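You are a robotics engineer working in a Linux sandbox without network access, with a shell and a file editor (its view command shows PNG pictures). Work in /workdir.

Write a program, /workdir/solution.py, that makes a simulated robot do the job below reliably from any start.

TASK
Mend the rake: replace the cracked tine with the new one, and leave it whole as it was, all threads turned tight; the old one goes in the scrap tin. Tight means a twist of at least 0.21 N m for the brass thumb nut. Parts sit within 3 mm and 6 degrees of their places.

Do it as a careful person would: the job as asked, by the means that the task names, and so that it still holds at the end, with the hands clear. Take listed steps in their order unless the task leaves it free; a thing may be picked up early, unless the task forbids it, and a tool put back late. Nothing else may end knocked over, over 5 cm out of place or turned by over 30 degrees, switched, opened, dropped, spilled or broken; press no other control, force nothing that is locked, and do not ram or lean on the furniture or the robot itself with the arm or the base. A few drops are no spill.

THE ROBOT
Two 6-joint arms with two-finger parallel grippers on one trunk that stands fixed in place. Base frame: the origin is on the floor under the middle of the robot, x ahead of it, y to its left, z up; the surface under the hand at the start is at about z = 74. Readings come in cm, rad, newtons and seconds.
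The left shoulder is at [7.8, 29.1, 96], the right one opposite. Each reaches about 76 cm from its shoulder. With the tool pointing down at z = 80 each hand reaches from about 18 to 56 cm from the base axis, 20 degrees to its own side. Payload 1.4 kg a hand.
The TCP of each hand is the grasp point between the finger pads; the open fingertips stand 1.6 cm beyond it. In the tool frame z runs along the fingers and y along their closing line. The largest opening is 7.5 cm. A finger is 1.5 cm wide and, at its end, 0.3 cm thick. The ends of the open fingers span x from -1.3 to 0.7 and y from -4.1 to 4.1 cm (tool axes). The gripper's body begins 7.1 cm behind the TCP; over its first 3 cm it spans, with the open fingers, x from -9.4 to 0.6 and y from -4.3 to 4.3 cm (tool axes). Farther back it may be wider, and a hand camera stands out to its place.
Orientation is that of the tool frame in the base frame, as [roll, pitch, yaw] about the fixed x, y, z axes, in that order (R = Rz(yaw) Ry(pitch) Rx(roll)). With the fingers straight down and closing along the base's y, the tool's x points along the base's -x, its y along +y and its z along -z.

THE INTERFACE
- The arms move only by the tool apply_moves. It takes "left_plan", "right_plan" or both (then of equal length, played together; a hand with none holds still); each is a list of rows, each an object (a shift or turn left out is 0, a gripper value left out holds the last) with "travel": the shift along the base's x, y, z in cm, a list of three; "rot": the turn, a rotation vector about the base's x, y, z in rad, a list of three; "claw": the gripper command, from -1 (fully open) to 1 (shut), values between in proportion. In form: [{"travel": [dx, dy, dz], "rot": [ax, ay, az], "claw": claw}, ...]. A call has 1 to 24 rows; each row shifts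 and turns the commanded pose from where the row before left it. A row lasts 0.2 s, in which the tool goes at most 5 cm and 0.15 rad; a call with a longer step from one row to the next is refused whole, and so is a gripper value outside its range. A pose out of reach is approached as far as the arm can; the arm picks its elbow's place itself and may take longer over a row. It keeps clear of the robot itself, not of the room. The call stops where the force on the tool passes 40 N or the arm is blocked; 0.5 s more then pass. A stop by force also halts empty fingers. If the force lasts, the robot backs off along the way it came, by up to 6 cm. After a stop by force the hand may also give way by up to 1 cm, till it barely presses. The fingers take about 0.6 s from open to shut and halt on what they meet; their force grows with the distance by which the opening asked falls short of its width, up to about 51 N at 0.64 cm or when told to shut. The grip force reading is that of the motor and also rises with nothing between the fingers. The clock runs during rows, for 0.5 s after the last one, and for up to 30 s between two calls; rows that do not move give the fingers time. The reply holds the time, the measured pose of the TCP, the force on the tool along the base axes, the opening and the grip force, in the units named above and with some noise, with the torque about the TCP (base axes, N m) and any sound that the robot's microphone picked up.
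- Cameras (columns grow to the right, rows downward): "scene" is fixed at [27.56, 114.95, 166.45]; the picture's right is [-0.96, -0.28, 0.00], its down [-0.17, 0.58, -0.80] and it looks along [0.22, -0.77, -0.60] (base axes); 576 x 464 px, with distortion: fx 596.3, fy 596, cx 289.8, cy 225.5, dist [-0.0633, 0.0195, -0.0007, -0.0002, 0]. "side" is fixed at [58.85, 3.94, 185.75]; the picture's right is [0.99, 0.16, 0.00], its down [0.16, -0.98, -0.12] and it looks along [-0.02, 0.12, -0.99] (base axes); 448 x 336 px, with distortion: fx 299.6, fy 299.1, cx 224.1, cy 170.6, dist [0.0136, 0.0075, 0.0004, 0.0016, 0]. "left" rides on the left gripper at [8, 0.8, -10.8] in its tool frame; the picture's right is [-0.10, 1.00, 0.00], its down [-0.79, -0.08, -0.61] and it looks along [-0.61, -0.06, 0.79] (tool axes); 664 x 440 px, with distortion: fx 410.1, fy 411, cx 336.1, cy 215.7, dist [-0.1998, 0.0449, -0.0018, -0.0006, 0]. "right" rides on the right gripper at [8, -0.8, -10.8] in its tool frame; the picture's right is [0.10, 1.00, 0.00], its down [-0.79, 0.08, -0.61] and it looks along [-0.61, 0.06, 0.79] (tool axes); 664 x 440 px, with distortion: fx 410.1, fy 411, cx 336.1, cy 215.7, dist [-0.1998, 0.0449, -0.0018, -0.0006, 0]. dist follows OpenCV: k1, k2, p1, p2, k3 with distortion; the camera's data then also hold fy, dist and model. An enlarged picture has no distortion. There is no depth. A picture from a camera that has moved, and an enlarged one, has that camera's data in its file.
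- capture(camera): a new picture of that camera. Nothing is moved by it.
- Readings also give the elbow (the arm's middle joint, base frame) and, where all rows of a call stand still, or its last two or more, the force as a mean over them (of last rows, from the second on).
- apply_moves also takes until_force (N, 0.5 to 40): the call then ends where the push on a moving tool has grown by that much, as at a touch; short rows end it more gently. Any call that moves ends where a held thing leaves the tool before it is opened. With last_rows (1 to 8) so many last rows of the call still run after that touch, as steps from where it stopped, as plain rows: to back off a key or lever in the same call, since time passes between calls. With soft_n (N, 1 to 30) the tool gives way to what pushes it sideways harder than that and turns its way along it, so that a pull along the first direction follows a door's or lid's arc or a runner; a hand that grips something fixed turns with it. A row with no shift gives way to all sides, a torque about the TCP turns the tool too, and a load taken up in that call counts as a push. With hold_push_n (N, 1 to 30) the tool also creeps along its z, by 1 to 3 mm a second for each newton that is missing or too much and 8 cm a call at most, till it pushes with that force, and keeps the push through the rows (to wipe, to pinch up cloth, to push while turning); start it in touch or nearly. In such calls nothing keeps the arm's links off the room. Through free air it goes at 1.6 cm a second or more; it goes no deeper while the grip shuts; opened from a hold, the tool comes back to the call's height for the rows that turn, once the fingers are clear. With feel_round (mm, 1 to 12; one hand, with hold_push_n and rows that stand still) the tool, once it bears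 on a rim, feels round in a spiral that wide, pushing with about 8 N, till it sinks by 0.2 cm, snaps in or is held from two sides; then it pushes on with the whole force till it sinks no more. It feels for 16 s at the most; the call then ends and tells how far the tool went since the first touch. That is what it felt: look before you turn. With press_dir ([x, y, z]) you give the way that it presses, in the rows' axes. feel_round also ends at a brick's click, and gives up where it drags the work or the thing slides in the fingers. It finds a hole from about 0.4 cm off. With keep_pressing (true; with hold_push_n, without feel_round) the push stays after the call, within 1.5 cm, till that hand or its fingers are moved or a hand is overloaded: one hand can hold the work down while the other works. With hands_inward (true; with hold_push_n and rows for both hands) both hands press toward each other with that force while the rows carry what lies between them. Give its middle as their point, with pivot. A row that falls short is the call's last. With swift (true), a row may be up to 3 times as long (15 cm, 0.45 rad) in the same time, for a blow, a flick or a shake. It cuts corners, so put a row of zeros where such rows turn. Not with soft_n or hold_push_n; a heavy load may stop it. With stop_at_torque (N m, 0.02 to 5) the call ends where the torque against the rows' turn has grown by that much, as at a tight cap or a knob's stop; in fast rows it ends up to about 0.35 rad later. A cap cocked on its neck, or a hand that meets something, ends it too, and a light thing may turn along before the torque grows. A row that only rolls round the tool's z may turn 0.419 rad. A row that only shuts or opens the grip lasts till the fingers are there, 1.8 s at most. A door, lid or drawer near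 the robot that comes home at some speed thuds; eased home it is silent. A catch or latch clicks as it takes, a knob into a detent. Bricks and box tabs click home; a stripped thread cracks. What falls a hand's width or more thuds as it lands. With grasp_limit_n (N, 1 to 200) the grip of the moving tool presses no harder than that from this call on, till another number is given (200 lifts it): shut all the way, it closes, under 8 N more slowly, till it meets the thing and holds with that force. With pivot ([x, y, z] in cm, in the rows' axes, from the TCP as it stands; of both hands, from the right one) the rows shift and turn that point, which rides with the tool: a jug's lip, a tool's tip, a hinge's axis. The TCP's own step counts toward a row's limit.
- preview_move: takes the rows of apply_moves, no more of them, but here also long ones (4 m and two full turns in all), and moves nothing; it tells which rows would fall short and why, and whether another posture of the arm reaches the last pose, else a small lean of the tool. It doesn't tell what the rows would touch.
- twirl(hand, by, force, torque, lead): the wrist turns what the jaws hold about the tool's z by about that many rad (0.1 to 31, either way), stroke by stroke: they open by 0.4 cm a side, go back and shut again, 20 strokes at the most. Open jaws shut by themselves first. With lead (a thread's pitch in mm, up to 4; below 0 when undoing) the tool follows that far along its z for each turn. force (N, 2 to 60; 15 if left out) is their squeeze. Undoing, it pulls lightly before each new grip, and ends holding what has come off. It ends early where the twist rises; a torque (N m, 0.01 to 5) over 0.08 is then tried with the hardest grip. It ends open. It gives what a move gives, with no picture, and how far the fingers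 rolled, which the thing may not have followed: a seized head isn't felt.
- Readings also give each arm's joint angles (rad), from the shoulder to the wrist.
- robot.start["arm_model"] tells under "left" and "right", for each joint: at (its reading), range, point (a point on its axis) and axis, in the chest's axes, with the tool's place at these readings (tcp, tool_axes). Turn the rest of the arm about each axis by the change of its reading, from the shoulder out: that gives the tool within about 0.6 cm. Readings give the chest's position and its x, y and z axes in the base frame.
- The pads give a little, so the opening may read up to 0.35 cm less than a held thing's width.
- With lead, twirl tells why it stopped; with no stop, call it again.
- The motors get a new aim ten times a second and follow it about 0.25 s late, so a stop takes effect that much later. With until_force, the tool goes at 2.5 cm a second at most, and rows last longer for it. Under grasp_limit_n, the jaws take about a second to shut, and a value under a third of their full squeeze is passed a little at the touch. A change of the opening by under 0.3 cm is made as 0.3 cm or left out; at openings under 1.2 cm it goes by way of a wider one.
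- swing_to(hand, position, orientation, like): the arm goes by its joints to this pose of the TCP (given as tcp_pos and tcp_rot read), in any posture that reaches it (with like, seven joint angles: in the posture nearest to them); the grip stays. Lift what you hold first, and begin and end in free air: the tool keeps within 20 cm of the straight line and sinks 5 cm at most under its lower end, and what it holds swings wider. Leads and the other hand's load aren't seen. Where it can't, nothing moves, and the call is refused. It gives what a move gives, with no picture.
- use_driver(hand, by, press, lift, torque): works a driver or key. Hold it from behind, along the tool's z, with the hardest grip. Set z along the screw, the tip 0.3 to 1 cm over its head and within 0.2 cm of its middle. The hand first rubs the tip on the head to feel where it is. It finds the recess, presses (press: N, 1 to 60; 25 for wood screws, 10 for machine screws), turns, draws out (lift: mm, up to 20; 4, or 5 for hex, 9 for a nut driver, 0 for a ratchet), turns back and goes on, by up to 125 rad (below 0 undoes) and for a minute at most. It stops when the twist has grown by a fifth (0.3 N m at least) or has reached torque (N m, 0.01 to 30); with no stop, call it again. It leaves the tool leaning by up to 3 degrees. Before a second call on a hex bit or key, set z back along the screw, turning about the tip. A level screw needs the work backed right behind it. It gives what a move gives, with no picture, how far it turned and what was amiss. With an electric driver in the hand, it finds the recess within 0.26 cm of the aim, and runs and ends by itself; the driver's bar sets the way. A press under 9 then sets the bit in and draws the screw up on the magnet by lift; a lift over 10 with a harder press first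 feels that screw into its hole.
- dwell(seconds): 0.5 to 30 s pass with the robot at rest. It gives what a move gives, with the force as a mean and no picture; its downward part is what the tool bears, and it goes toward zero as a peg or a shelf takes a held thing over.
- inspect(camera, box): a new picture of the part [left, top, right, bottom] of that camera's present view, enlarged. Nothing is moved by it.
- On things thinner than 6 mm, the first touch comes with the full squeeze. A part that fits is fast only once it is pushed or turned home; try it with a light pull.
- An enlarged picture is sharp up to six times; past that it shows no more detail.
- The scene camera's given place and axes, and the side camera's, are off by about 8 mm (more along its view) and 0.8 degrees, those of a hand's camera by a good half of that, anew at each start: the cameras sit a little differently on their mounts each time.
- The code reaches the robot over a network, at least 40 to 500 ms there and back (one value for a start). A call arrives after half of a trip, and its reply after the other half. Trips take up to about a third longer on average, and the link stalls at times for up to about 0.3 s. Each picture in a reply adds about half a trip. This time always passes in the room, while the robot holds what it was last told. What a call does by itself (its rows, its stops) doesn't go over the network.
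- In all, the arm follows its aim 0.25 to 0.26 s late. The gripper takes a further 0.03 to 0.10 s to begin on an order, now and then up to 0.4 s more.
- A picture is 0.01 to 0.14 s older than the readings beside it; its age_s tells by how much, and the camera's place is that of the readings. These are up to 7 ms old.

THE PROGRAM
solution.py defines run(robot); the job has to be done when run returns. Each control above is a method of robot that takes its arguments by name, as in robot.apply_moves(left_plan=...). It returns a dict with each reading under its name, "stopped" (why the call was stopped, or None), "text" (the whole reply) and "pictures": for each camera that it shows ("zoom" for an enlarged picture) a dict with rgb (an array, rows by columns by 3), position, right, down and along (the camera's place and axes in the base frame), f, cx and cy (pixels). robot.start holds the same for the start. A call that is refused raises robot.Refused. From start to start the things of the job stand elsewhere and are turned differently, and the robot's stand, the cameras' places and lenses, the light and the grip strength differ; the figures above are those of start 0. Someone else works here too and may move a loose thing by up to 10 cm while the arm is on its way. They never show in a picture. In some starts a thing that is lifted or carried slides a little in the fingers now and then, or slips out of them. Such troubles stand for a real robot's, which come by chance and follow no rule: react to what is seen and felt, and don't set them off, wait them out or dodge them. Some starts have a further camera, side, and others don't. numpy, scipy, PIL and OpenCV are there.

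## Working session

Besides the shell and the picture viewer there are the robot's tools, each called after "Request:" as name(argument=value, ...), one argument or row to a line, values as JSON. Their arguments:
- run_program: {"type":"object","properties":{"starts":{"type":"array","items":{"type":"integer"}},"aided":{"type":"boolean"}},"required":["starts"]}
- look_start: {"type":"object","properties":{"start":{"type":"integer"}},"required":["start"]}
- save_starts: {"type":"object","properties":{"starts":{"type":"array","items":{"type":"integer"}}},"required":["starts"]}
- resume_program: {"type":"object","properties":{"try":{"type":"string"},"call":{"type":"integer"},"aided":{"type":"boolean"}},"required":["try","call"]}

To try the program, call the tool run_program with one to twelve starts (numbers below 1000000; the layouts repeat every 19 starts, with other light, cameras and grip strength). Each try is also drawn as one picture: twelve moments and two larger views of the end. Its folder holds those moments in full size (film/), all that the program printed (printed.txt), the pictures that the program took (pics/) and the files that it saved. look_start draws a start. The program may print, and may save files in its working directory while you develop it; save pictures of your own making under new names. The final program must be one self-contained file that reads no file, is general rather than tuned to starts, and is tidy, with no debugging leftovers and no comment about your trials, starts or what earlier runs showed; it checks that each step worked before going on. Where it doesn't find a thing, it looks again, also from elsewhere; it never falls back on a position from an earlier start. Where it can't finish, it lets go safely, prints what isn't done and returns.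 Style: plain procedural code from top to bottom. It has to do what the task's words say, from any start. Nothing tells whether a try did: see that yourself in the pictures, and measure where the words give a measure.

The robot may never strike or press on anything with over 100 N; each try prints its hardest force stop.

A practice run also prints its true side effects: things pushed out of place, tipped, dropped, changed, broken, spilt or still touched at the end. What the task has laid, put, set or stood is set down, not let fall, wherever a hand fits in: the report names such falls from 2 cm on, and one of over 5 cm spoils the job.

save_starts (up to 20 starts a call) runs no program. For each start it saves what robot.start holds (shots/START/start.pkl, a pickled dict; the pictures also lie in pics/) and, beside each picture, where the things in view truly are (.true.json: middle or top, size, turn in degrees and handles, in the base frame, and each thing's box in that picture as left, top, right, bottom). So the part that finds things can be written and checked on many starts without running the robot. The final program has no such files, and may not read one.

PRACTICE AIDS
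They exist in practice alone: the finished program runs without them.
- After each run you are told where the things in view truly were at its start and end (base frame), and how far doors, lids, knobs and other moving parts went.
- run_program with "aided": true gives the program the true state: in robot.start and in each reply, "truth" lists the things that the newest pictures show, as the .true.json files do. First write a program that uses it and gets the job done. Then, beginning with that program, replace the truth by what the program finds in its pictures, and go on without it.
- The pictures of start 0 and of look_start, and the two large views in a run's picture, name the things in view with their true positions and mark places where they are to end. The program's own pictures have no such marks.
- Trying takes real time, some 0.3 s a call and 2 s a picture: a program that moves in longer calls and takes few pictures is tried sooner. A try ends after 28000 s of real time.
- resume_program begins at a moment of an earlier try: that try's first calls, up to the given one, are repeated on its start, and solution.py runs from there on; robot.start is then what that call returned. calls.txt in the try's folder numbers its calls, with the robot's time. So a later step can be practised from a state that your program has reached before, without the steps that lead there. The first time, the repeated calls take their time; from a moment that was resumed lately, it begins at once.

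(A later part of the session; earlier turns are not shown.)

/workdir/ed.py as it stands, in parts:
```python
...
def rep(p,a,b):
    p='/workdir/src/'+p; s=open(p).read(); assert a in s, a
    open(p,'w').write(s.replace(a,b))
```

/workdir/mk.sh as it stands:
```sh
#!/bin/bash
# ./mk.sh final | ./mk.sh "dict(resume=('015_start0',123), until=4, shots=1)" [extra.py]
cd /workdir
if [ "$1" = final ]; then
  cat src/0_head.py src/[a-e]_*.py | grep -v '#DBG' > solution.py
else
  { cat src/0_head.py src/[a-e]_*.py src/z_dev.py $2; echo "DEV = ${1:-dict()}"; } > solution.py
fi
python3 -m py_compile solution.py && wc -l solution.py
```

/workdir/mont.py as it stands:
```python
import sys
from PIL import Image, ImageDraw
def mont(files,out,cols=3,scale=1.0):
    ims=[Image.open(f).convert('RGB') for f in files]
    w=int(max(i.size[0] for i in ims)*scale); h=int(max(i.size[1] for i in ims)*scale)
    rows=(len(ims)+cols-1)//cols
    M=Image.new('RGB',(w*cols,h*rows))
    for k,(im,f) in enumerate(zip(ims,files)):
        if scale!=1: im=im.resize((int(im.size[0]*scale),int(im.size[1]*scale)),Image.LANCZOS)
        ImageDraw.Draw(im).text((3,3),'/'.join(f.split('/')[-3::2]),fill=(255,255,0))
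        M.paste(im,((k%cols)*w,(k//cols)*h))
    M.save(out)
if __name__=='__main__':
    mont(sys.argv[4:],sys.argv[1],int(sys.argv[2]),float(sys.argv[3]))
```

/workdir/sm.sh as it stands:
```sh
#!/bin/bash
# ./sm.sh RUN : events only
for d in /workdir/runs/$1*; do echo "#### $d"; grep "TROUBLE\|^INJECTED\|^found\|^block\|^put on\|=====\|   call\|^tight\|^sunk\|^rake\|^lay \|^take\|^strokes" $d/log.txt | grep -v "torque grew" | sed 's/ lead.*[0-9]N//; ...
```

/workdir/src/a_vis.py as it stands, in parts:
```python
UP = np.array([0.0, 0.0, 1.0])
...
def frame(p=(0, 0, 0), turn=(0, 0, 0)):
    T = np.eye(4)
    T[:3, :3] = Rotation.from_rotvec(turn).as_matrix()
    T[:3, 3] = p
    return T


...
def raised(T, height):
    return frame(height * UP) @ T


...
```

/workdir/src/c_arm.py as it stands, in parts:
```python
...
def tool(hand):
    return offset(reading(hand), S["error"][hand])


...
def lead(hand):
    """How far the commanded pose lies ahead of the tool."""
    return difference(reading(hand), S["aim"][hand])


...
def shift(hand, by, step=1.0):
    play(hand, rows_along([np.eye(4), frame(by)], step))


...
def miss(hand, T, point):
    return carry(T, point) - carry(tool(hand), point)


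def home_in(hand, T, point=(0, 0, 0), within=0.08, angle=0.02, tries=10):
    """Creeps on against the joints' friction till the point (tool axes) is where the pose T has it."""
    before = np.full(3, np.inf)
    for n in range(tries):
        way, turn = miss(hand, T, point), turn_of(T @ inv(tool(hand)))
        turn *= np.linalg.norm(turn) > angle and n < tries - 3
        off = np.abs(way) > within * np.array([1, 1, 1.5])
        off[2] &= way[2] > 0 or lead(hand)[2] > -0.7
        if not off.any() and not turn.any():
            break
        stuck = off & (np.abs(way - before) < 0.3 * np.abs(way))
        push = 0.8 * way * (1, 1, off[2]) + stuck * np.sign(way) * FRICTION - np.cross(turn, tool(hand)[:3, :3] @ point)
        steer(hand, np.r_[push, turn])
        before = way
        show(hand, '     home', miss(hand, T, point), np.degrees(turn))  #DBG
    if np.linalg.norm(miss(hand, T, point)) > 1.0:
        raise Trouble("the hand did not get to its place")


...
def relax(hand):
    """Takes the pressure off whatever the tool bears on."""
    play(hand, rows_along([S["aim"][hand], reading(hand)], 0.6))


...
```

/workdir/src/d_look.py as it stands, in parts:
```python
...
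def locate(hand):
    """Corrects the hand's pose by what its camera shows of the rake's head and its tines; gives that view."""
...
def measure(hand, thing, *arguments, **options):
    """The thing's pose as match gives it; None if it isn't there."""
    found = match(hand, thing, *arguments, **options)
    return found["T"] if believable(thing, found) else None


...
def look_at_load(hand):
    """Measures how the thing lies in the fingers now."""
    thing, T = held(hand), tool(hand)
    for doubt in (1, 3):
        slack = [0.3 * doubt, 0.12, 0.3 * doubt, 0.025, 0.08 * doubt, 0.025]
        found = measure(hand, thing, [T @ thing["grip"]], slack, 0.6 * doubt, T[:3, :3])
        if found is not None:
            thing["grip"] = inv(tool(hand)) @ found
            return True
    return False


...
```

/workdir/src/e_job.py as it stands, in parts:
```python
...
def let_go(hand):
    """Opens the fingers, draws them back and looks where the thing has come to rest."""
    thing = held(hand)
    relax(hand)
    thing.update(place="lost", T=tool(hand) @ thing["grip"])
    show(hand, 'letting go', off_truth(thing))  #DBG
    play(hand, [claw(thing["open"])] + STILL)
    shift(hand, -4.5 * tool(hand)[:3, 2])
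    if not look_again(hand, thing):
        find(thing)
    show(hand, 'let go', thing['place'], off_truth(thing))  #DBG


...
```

```bash
cd /workdir && W=170 ./sm.sh 030 | grep -v "^strokes\|^take\|^lay\|=====\|^block\|^rake\|^put on"
```

```text
#### /workdir/runs/030_start10
found new tine loose 
found scrap tin loose 
found cracked tine loose 
sunk c411 t887 [48.99 2.16 80.75] (0 0) -0.10 [-0.18 -0.09 0.10] 
sunk c487 t1002 [49.70 5.38 79.21] (0 0) 0.04 [0.05 0.15 -0.04] 
sunk c528 t1074 [49.03 14.89 81.16] (0 0) -0.02 [0.06 0.06 0.02] 
tight (0.59) 0.07 
sunk c694 t1448 [48.99 -5.09 81.16] (0 0) -0.16 [0.03 0.04 0.16] 
tight (0.52) 0.06 
#### /workdir/runs/030_start11
found new tine loose 
found scrap tin loose 
sunk c405 t804 [49.45 7.17 80.70] (0 0) -0.07 [-0.09 -0.09 0.07] 
sunk c479 t901 [49.89 10.65 79.24] (0 0) -0.07 [-0.01 -0.03 0.07] 
sunk c529 t977 [49.23 19.84 81.37] (0 0) -0.05 [0.02 0.04 0.05] 
tight (0.48) 0.06 
TROUBLE the right nut is not where it was
found right nut loose 
sunk c711 t1345 [49.32 -0.12 81.19] (0 0) -0.06 [-0.02 -0.06 0.06] 
tight (0.48) 0.06 
#### /workdir/runs/030_start12
found new tine loose 
found scrap tin loose 
sunk c420 t872 [48.94 -7.58 80.65] (0 0) -0.10 [-0.12 -0.03 0.10] 
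sunk c497 t983 [49.45 -3.93 79.36] (0 0) 0.09 [-0.08 0.05 -0.09] 
sunk c533 t1043 [48.69 5.26 81.09] (0 0) -0.04 [0.05 0.02 0.04] 
tight (0.56) 0.08 
sunk c718 t1426 [48.72 -14.84 81.26] (0 0) -0.10 [-0.01 0.01 0.10] 
tight (0.52) 0.00 
#### /workdir/runs/030_start17
found new tine loose 
found scrap tin loose 
sunk c410 t788 [49.41 2.53 80.66] (0 0) -0.07 [-0.12 -0.05 0.07] 
sunk c475 t871 [49.93 5.82 79.35] (0 0) 0.05 [-0.16 0.03 -0.05] 
sunk c518 t935 [49.23 15.26 81.81] (0 0) 0.52 [-0.03 0.01 -0.52] 
sunk c539 t959 [49.11 15.18 81.25] (-0.15 0) -0.05 [0.07 0.06 0.05] 
tight (0.54) 0.06 
sunk c716 t1304 [49.28 -4.65 81.72] (0 0) -0.08 [0.02 -0.05 0.08] 
tight (0.55) 0.02 
#### /workdir/runs/030_start2
found new tine loose 
found scrap tin loose 
sunk c414 t786 [48.81 2.74 80.73] (0 0) 0.03 [-0.02 0.00 -0.03] 
sunk c497 t889 [49.41 6.34 79.24] (0 0) 0.06 [-0.00 0.04 -0.06] 
   call 515 apply_moves stopped in row 22 (left hand): the held thing left the tool
TROUBLE the left nut slipped out of the fingers
found left nut loose 
   call 581 apply_moves stopped in row 4 (left hand): the held thing left the tool
TROUBLE the left nut slipped out of the fingers
found left nut loose 
sunk c623 t1098 [48.88 15.52 81.23] (0 0) -0.08 [0.03 0.07 0.08] 
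tight (0.53) 0.07 
sunk c790 t1429 [48.65 -4.47 81.23] (0 0) -0.11 [0.01 -0.02 0.11] 
tight (0.55) 0.00 
#### /workdir/runs/030_start9
found new tine loose 
found scrap tin loose 
   call 271 apply_moves stopped in row 8 (left hand): the held thing left the tool
TROUBLE the left nut slipped out of the fingers
found left nut loose 
sunk c400 t777 [49.35 -7.55 80.81] (0 0) -0.05 [-0.09 -0.06 0.05] 
TROUBLE the keeper bar does not lie in the fingers as it should
sunk c538 t958 [49.80 -3.67 79.28] (0 0) 0.17 [-0.01 0.10 -0.17] 
sunk c625 t1090 [48.54 5.32 81.66] (0 0) 0.51 [-0.14 -0.04 -0.51] 
sunk c645 t1113 [48.45 5.28 81.05] (-0.15 0) -0.11 [-0.03 -0.02 0.11] 
TROUBLE the left nut has not stayed on the rake
sunk c704 t1197 [49.04 5.26 81.34] (0 0) -0.00 [0.06 0.03 0.00] 
tight (0.48) 0.01 
sunk c890 t1553 [49.21 -14.65 81.17] (0 0) -0.07 [0.05 -0.07 0.07] 
tight (0.59) 0.03 
```

View /workdir/runs/030_start9/film.png

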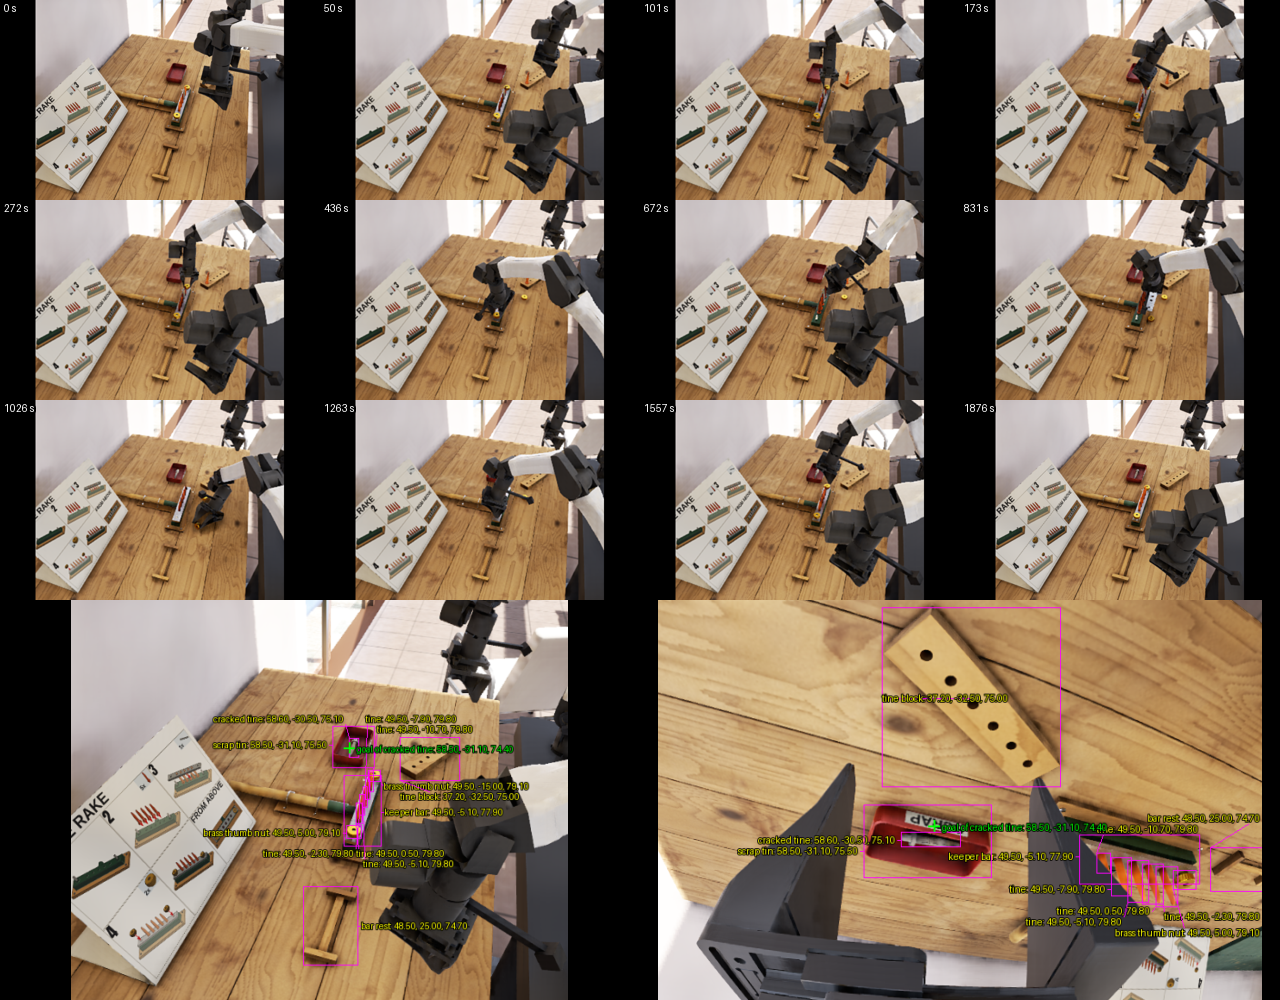

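```bash
cd /workdir && grep -n "TROUBLE" runs/030_start9/log.txt; awk 'NR>=1' runs/030_start9/log.txt | grep -n -B42 "TROUBLE the keeper bar does not" | cut -c1-260 | grep -v "  lower\|  home"
```

```text
197:TROUBLE the left nut slipped out of the fingers
394:TROUBLE the keeper bar does not lie in the fingers as it should
577:TROUBLE the left nut has not stayed on the rake
359-reached c431 t820 [36.05 6.59 75.82] lead [0.51 -0.79 -1.30] F (-5.80 9.20 14.40) Tz 0.20 w 4.80 0N keeper bar [0.02 -0.23 -0.40] {true [35.7, 5.1, 74.4] yaw -90.0 tilt 0 err [-0.00 -0.04 0.02] tilt 0 age 12}
360-  lift c433 t822 [36.73 5.61 75.77] lead [-0.17 0.18 -0.25] F (-0.20 -0.10 -0.40) Tz 0.02 w 3.16 45N [0.00 0.00 2.30] [0.00 0.00 0.00] {true [35.7, 5.1, 74.4] yaw -90.0 tilt 0 err [0.62 -0.04 0.05] tilt 1 age 14}
361-  lift c434 t824 [36.22 5.98 76.07] lead [0.32 -0.20 0.45] F (0.90 -0.70 -2.20) Tz 0.00 w 3.16 45N [-0.03 -0.01 2.26] [0.00 0.08 0.15] {true [35.7, 5.1, 74.4] yaw -90.0 tilt 0 err [0.08 0.36 0.34] tilt 3 age 15}
362-  lift c435 t825 [36.37 5.84 76.70] lead [0.56 -0.37 0.82] F (-0.70 0.50 -2.40) Tz -0.03 w 3.16 45N [0.48 -0.38 1.96] [-1.37 -1.11 0.27] {true [35.7, 5.1, 74.4] yaw -90.0 tilt 0 err [0.24 0.21 0.98] tilt 2 age 16}
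363-  lift c436 t826 [36.71 5.65 77.92] lead [0.42 -0.39 0.61] F (0.80 -0.10 -2.10) Tz 0.01 w 3.16 46N [0.33 -0.24 1.32] [-1.24 -0.74 -0.04] {true [35.7, 5.1, 74.4] yaw -90.0 tilt 0 err [0.60 0.02 2.20] tilt 1 age 17}
364-put on keeper bar left ([49.83 -4.51 79.22] yaw -90.25 lean 45.27)
365-      [102 locate] share 0.89 n 108 x [-0.11 -0.23 0.13] [-0.22 -0.07 -0.10]
366-      [103 look_at_load] share 0.26 n 59 x [-0.03 -0.08 -0.09] [0.02 0.20 -0.15]
367-      [104 look_at_load] share 0.28 n 63 x [-0.03 -0.09 -0.09] [-0.06 0.31 -0.11]
368-hover c440 t831 [45.13 -3.86 86.20] lead [0.21 -0.48 0.58] F (-6.90 3.70 -2.70) Tz 0.05 w 3.16 45N False {true [44.8, -5.4, 84.8] yaw -90.0 tilt 1 err [-0.02 1.04 0.08] tilt 1 age 0}
378-lay 0.00 ([35.87 5.55 75.72] yaw -90.00 lean 45.27)
379-      [105 look_at_load] share 0.34 n 76 x [0.07 -0.04 -0.04] [-0.35 0.59 0.06]
380-      [106 look_at_load] share 0.35 n 77 x [0.11 -0.04 0.02] [-0.74 -0.54 0.39]
391-letting go c463 t862 [36.10 5.09 75.71] lead [0.08 0.07 -0.02] F (1.20 0.40 -0.20) Tz 0.01 w 3.16 45N {true [35.0, 4.2, 78.6] yaw -90.0 tilt 1 err [0.74 0.31 -4.21] tilt 1 age 11}
392-      [107 look_again] share 0.96 n 157 x [0.20 -0.82 -0.05] [1.36 0.09 0.04]
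393-let go c466 t864 [36.21 8.32 78.64] lead [-0.07 0.09 0.17] F (1.10 -0.60 -1.90) Tz 0.02 w 4.84 0N loose {true [35.9, 3.5, 74.4] yaw -90.0 tilt 0 err [0.04 0.19 -0.06] tilt 0 age 0}
394:TROUBLE the keeper bar does not lie in the fingers as it should
```

```bash
cd /workdir && grep -n -B30 -A25 "TROUBLE the left nut has not" runs/030_start9/log.txt | cut -c1-260 | grep -v "  home"
```

```text
547-    lower c622 t1087 [48.45 5.31 82.04] lead [0.23 -0.02 0.01] F (-1.40 -1.20 -1.10) Tz 0.01 w 2.85 43N 0.40 0.32 0 [-0.02 -0.02 -0.86]
548-    lower c623 t1088 [48.41 5.25 81.71] lead [0.27 0.02 0.09] F (-0.70 0.10 0.40) Tz 0.01 w 2.85 44N 0.25 0.33 0 [0.03 0.03 -0.53]
549-    lower c624 t1089 [48.44 5.25 81.69] lead [0.25 0.04 -0.14] F (-0.80 0.10 1.80) Tz -0.03 w 2.85 44N 0.25 -0.01 0.26 [-0.03 0.02 -0.54]
550-    lower c625 t1090 [48.54 5.32 81.66] lead [0.15 -0.03 -0.51] F (-2.30 1.20 3.10) Tz 0.00 w 2.85 44N 0.40 0.03 0.63 [-0.14 -0.04 -0.51]
551-sunk c625 t1090 [48.54 5.32 81.66] lead [0.15 -0.03 -0.51] F (-2.30 1.20 3.10) Tz 0.00 w 2.85 44N (0 0) 0.51 [-0.14 -0.04 -0.51] {true [49.3, 4.5, 80.9] yaw -160.0 tilt 1 err [0.33 0.54 -0.44] tilt 1 age 13}
552-  lift c626 t1092 [48.58 5.43 81.71] lead [0.11 -0.14 0.44] F (0.30 -0.20 -1.80) Tz 0.03 w 2.85 43N [0.00 0.00 0.90] [-0.00 0.00 0.00] {true [49.3, 4.5, 80.9] yaw -160.0 tilt 1 err [0.37 0.65 -0.39] tilt 0 age 14}
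553-  lift c627 t1093 [48.21 5.50 82.37] lead [0.46 -0.31 0.78] F (0.20 -0.30 -1.70) Tz -0.02 w 2.85 43N [-0.04 -0.11 0.85] [0.07 -0.18 -0.02] {true [49.3, 4.5, 80.9] yaw -160.0 tilt 1 err [-0.03 0.73 0.24] tilt 1 age 15}
554-      [140 look_at_load] share 0.75 n 131 x [-0.02 0.01 0.00] [0.18 -0.45 -0.04]
555-hover c628 t1093 [48.21 5.50 82.37] lead [0.46 -0.31 0.78] F (0.20 -0.30 -1.70) Tz -0.02 w 2.85 43N True {true [49.3, 5.3, 81.1] yaw -161.0 tilt 2 err [-0.04 -0.06 0.04] tilt 1 age 0}
565-    lower c638 t1105 [48.38 5.24 82.29] lead [0.28 0.00 0.05] F (-0.40 -0.10 0.10) Tz 0.01 w 2.85 44N 0.40 -0.03 -0.37 [-0.11 0.03 -1.13]
566-    lower c639 t1106 [48.31 5.33 81.77] lead [0.28 -0.07 0.17] F (-0.10 0.00 -0.20) Tz -0.02 w 2.85 43N 0.40 0.53 0 [-0.02 -0.07 -0.60]
567-    lower c640 t1108 [48.35 5.29 81.63] lead [0.22 -0.08 0.06] F (0.10 -0.70 -0.40) Tz 0.02 w 2.85 43N 0.25 0.14 0.11 [-0.07 -0.03 -0.46]
568-    lower c641 t1109 [48.39 5.26 81.59] lead [0.13 -0.07 -0.15] F (0.30 0.10 0.90) Tz 0.04 w 2.85 44N 0.25 0.04 0.32 [-0.11 0.01 -0.42]
569-    lower c642 t1110 [48.48 5.31 81.15] lead [0.04 -0.11 -0.11] F (0.90 -1.70 -0.20) Tz 0.05 w 2.85 44N 0.40 0.44 0 [-0.20 -0.04 0.02]
570-    lower c643 t1111 [48.44 5.26 81.12] lead [-0.06 -0.09 -0.33] F (-0.10 0.40 -0.60) Tz 0.06 w 2.85 43N 0.25 0.03 0.22 [-0.16 0.01 0.05]
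571-    lower c644 t1112 [48.41 5.18 81.09] lead [-0.03 -0.01 -0.70] F (-2.90 1.90 3.80) Tz -0.01 w 2.85 43N 0.40 0.03 0.59 [-0.13 0.09 0.08]
572-    lower c645 t1113 [48.45 5.28 81.05] lead [-0.07 -0.11 -1.06] F (-5.30 2.50 6.80) Tz 0.05 w 2.85 43N 0.40 0.03 0.95 [-0.18 -0.01 0.11]
573-sunk c645 t1113 [48.45 5.28 81.05] lead [-0.07 -0.11 -1.06] F (-5.30 2.50 6.80) Tz 0.05 w 2.85 43N (-0.15 0) -0.11 [-0.03 -0.02 0.11] {true [49.3, 5.3, 81.1] yaw -161.0 tilt 2 err [0.22 -0.28 -1.26] tilt 1 age 17}
574-letting go c646 t1114 [48.37 5.13 81.18] lead [0.08 0.15 -0.13] F (1.30 -3.00 0.90) Tz -0.07 w 2.85 43N {true [49.3, 5.3, 81.1] yaw -161.0 tilt 2 err [0.14 -0.44 -1.13] tilt 1 age 18}
575-      [141 look_again] share 0.86 n 164 x [-0.35 -0.03 -0.01] [-0.19 -0.10 0.68]
576-let go c649 t1118 [45.00 5.33 83.58] lead [-0.15 -0.02 0.16] F (1.70 -1.80 -1.10) Tz -0.03 w 3.94 0N loose {true [49.5, 5.0, 79.9] yaw -161.0 tilt 0 err [-0.41 -0.17 0.06] tilt 1 age 0}
577:TROUBLE the left nut has not stayed on the rake
578-KEEP at call 649 cpu 33
579-      [142 look_again] share 0.93 n 159 x [-0.06 -0.14 -0.08] [-0.30 -0.31 0.18]
580-take left nut left 0.00 ([49.44 5.66 81.27] yaw -89.31 lean 20.41)
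581-      [143 locate] share 0.83 n 94 x [0.06 0.09 0.06] [0.01 -0.09 0.13]
582-      [144 look_again] share 0.97 n 210 x [0.42 0.27 -0.01] [0.55 0.44 2.66]
595-reached c672 t1155 [49.90 5.94 81.35] lead [0.03 0.19 -0.12] F (-1.30 0.90 -1.00) Tz 0.01 w 3.90 0N left nut [-0.06 -0.01 -0.09] {true [49.5, 5.0, 79.9] yaw -161.0 tilt 0 err [0.01 0.10 0.04] tilt 0 age 13}
596-  lift c674 t1157 [49.70 5.91 81.60] lead [0.23 0.22 0.63] F (-0.80 0.80 -0.60) Tz 0.01 w 2.85 44N [0.00 0.00 2.30] [0.00 0.00 -0.00] {true [49.5, 5.0, 79.9] yaw -161.0 tilt 0 err [-0.13 0.06 0.30] tilt 0 age 15}
597-  lift c675 t1159 [49.65 6.09 82.56] lead [0.35 0.06 0.67] F (2.00 -1.30 -1.40) Tz 0.00 w 2.85 44N [0.08 0.04 2.04] [-0.23 -0.28 0.10] {true [49.5, 5.0, 79.9] yaw -161.0 tilt 0 err [-0.20 0.25 1.26] tilt 1 age 16}
598-  lift c676 t1160 [49.96 5.89 83.75] lead [0.14 0.13 0.48] F (2.00 -1.00 -0.30) Tz -0.02 w 2.85 44N [0.14 -0.14 1.08] [-0.51 -0.65 0.08] {true [49.5, 5.0, 79.9] yaw -161.0 tilt 0 err [0.15 0.04 2.45] tilt 1 age 17}
599-put on left nut left ([49.28 5.26 80.55] yaw -0.25 lean 20.64)
600-      [145 locate] share 0.93 n 168 x [0.00 -0.06 0.05] [-0.03 -0.09 -0.08]
601-      [146 look_at_load] share 0.89 n 178 x [0.09 0.02 0.00] [-0.28 0.01 -0.11]
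602-hover c680 t1169 [44.63 5.55 82.80] lead [0.22 -0.13 0.32] F (-0.80 0.30 -1.00) Tz -0.02 w 2.85 45N True {true [45.0, 5.2, 81.3] yaw -75.0 tilt 1 err [-0.07 0.10 0.10] tilt 1 age 0}
```

```bash
cd /workdir && ls runs/030_start9 | grep -i "n10[0-7]" ; sed -n 335,359p runs/030_start9/log.txt | cut -c1-220; python3 mont.py v/a.jpg 2 1 runs/030_start9/n101* runs/030_start9/n102* runs/030_start9/n103* runs/030_start9/n104*
```

```text
n100_locate.jpg
n101_look_again.jpg
n102_locate.jpg
n103_look_at_load.jpg
n104_look_at_load.jpg
n105_look_at_load.jpg
n106_look_at_load.jpg
n107_look_again.jpg
      [96 check_tines] share 1.00 n 124 x [-0.06 0.02 0.08] [0.13 0.05 0.00]
   tine rake True {true [49.5, -5.0, 79.8] yaw -90.0 tilt 0 err [-0.06 0.01 0.08] tilt 0 age 0}
      [97 check_tines] share 0.99 n 123 x [-0.05 0.01 0.07] [0.15 0.05 -0.03]
   tine rake True {true [49.5, -2.2, 79.8] yaw -90.0 tilt 0 err [-0.05 0.00 0.07] tilt 0 age 0}
      [98 check_tines] share 1.00 n 122 x [-0.05 0.01 0.04] [0.20 -0.11 0.07]
   tine rake True {true [49.5, 0.6, 79.8] yaw -89.0 tilt 0 err [-0.06 -0.00 0.04] tilt 0 age 0}
      [99 check_tines] share 1.00 n 122 x [-0.00 0.01 0.07] [0.06 -0.10 0.13]
   tine rake True {true [49.5, -7.8, 79.8] yaw -118.0 tilt 0 err [-0.01 0.01 0.07] tilt 0 age 0}
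===== put the keeper bar back
KEEP at call 413 cpu 22
take keeper bar left 1.60 ([35.98 6.37 75.46] yaw -89.62 lean 43.87)
      [100 locate] share 0.75 n 142 x [-0.16 -0.15 -0.03] [0.03 -0.04 -0.17]
      [101 look_again] share 0.93 n 147 x [0.08 -0.02 -0.04] [-0.10 0.07 -0.13]
     home c420 t806 [36.09 9.04 78.39] lead [-0.17 -0.03 -0.21] F (0.00 0.50 1.10) Tz 0.03 w 4.84 0N [-0.02 0.09 -0.09] [-0.00 0.00 -0.00]
     home c422 t809 [35.92 6.55 75.74] lead [0.16 -0.52 -0.69] F (-3.90 5.50 7.90) Tz 0.10 w 4.84 0N [0.15 -0.20 -0.32] [0.00 -0.00 -0.00]
     home c423 t810 [35.93 6.54 75.72] lead [0.37 -0.75 -1.18] F (-6.90 6.80 12.30) Tz 0.24 w 4.84 0N [0.14 -0.19 -0.30] [-0.14 -0.72 -1.30]
     home c424 t811 [35.98 6.54 75.72] lead [0.53 -0.75 -1.18] F (-6.40 9.00 15.30) Tz 0.25 w 4.80 0N [0.09 -0.19 -0.29] [-0.00 -0.00 -0.00]
     home c425 t812 [35.99 6.56 75.72] lead [0.55 -0.76 -1.19] F (-5.90 9.10 14.40) Tz 0.26 w 4.80 0N [0.07 -0.20 -0.30] [-0.00 -1.26 -0.69]
     home c426 t814 [35.99 6.57 75.72] lead [0.56 -0.77 -1.19] F (-5.20 8.50 15.20) Tz 0.24 w 4.80 0N [0.07 -0.21 -0.30] [-0.02 -1.24 -0.03]
     home c427 t815 [35.99 6.57 75.72] lead [0.56 -0.77 -1.19] F (-4.90 8.80 13.80) Tz 0.22 w 4.80 0N [0.07 -0.21 -0.30] [-0.03 -1.16 0.06]
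     home c428 t816 [35.99 6.57 75.72] lead [0.56 -0.77 -1.19] F (-6.20 7.60 14.70) Tz 0.27 w 4.80 0N [0.07 -0.21 -0.30] [-0.03 -1.16 0.06]
     home c429 t817 [36.01 6.57 75.75] lead [0.54 -0.77 -1.22] F (-7.00 8.60 14.90) Tz 0.17 w 4.80 0N [0.06 -0.21 -0.32] [-0.00 -0.00 0.00]
     home c430 t818 [36.02 6.59 75.79] lead [0.54 -0.79 -1.27] F (-5.50 8.50 12.00) Tz 0.22 w 4.80 0N [0.05 -0.23 -0.37] [0.00 -0.00 0.00]
     home c431 t820 [36.05 6.59 75.82] lead [0.51 -0.79 -1.30] F (-5.80 9.20 14.40) Tz 0.20 w 4.80 0N [0.02 -0.23 -0.40] [-0.00 -0.00 -0.00]
reached c431 t820 [36.05 6.59 75.82] lead [0.51 -0.79 -1.30] F (-5.80 9.20 14.40) Tz 0.20 w 4.80 0N keeper bar [0.02 -0.23 -0.40] {true [35.7, 5.1, 74.4] yaw -90.0 tilt 0 err [-0.00 -0.04 0.02] tilt 0 age 12}
```

View /workdir/v/a.jpg

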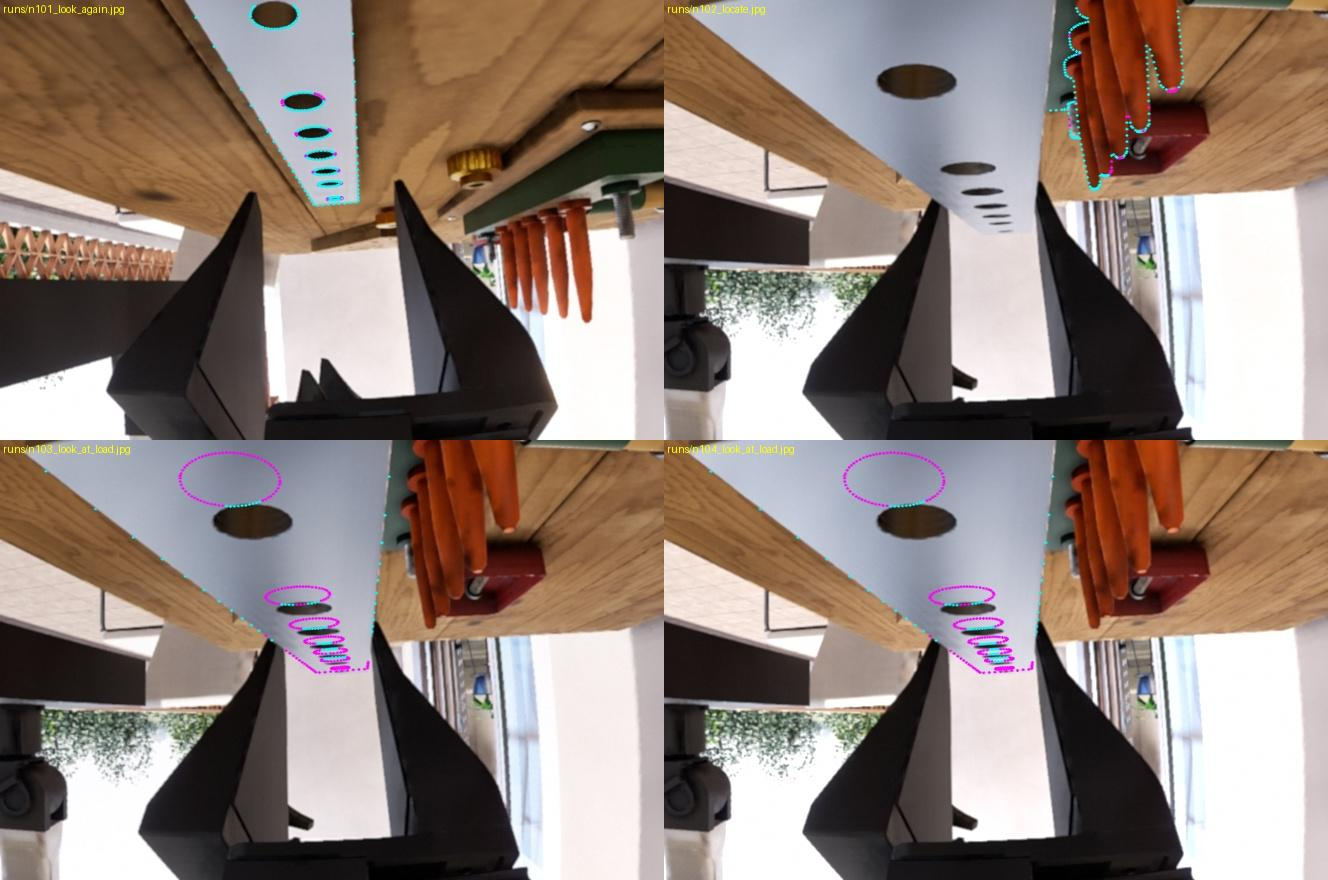

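```bash
cd /workdir && cp -r src old/src_030 && cat ed.py && python3 - <<'E'
from ed import *
rep('src/c_arm.py','''    """Creeps on against the joints' friction till the point (tool axes) is where the pose T has it."""
    before = np.full(3, np.inf)
    for n in range(tries):
        way, turn''','''    """Creeps on against the joints' friction till the point (tool axes) is where the pose T has it.

    Where the tool comes to bear on something a little short of that, it settles for that height.
    """
    before = np.full(3, np.inf)
    for n in range(tries):
        if lead(hand)[2] < -0.9 and -0.6 < miss(hand, T, point)[2] < 0:
            T = raised(T, 0.05 - miss(hand, T, point)[2])
            relax(hand)
        way, turn''')
rep('src/c_arm.py','''        off[2] &= way[2] > 0 or lead(hand)[2] > -0.7
''','''        off[2] &= way[2] > 0 or lead(hand)[2] > -0.9
''')
rep('src/d_look.py','''    for doubt in (1, 3):
        slack = [0.3 * doubt, 0.12, 0.3 * doubt, 0.025, 0.08 * doubt, 0.025]
        found = measure(hand, thing, [T @ thing["grip"]], slack, 0.6 * doubt, T[:3, :3])
''','''    for doubt, slides in ((1, [0]), (3, np.linspace(-1.5, 1.5, 7))):
        slack = [0.3 * doubt, 0.12, 0.3 * doubt, 0.025, 0.08 * doubt, 0.025]
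        guesses = [frame(slide * np.cross(T[:3, 1], UP)) @ T @ thing["grip"] for slide in slides]
        found = measure(hand, thing, guesses, slack, 0.6 * doubt, T[:3, :3])
''')
rep('src/e_job.py','''    shift(hand, -4.5 * tool(hand)[:3, 2])
    if not look_again''','''    shift(hand, -4.5 * tool(hand)[:3, 2])
    locate(hand)
    if not look_again''')
E
./mk.sh "dict(shots=0, drop=0.8, most=3, only=('tine',))"
```

```text
def sub(p, a, b, new):
    p='/workdir/src/'+p; s=open(p).read(); i=s.index(a); j=s.index(b,i) if b else len(s)
    open(p,'w').write(s[:i]+new+s[j:])
def rep(p,a,b):
    p='/workdir/src/'+p; s=open(p).read(); assert a in s, a
    open(p,'w').write(s.replace(a,b))
1773 solution.pyTraceback (most recent call last):
  File "<stdin>", line 2, in <module>
  File "/workdir/ed.py", line 5, in rep
    p='/workdir/src/'+p; s=open(p).read(); assert a in s, a
                           ~~~~^^^
FileNotFoundError: [Errno 2] No such file or directory: '/workdir/src/src/c_arm.py'
```

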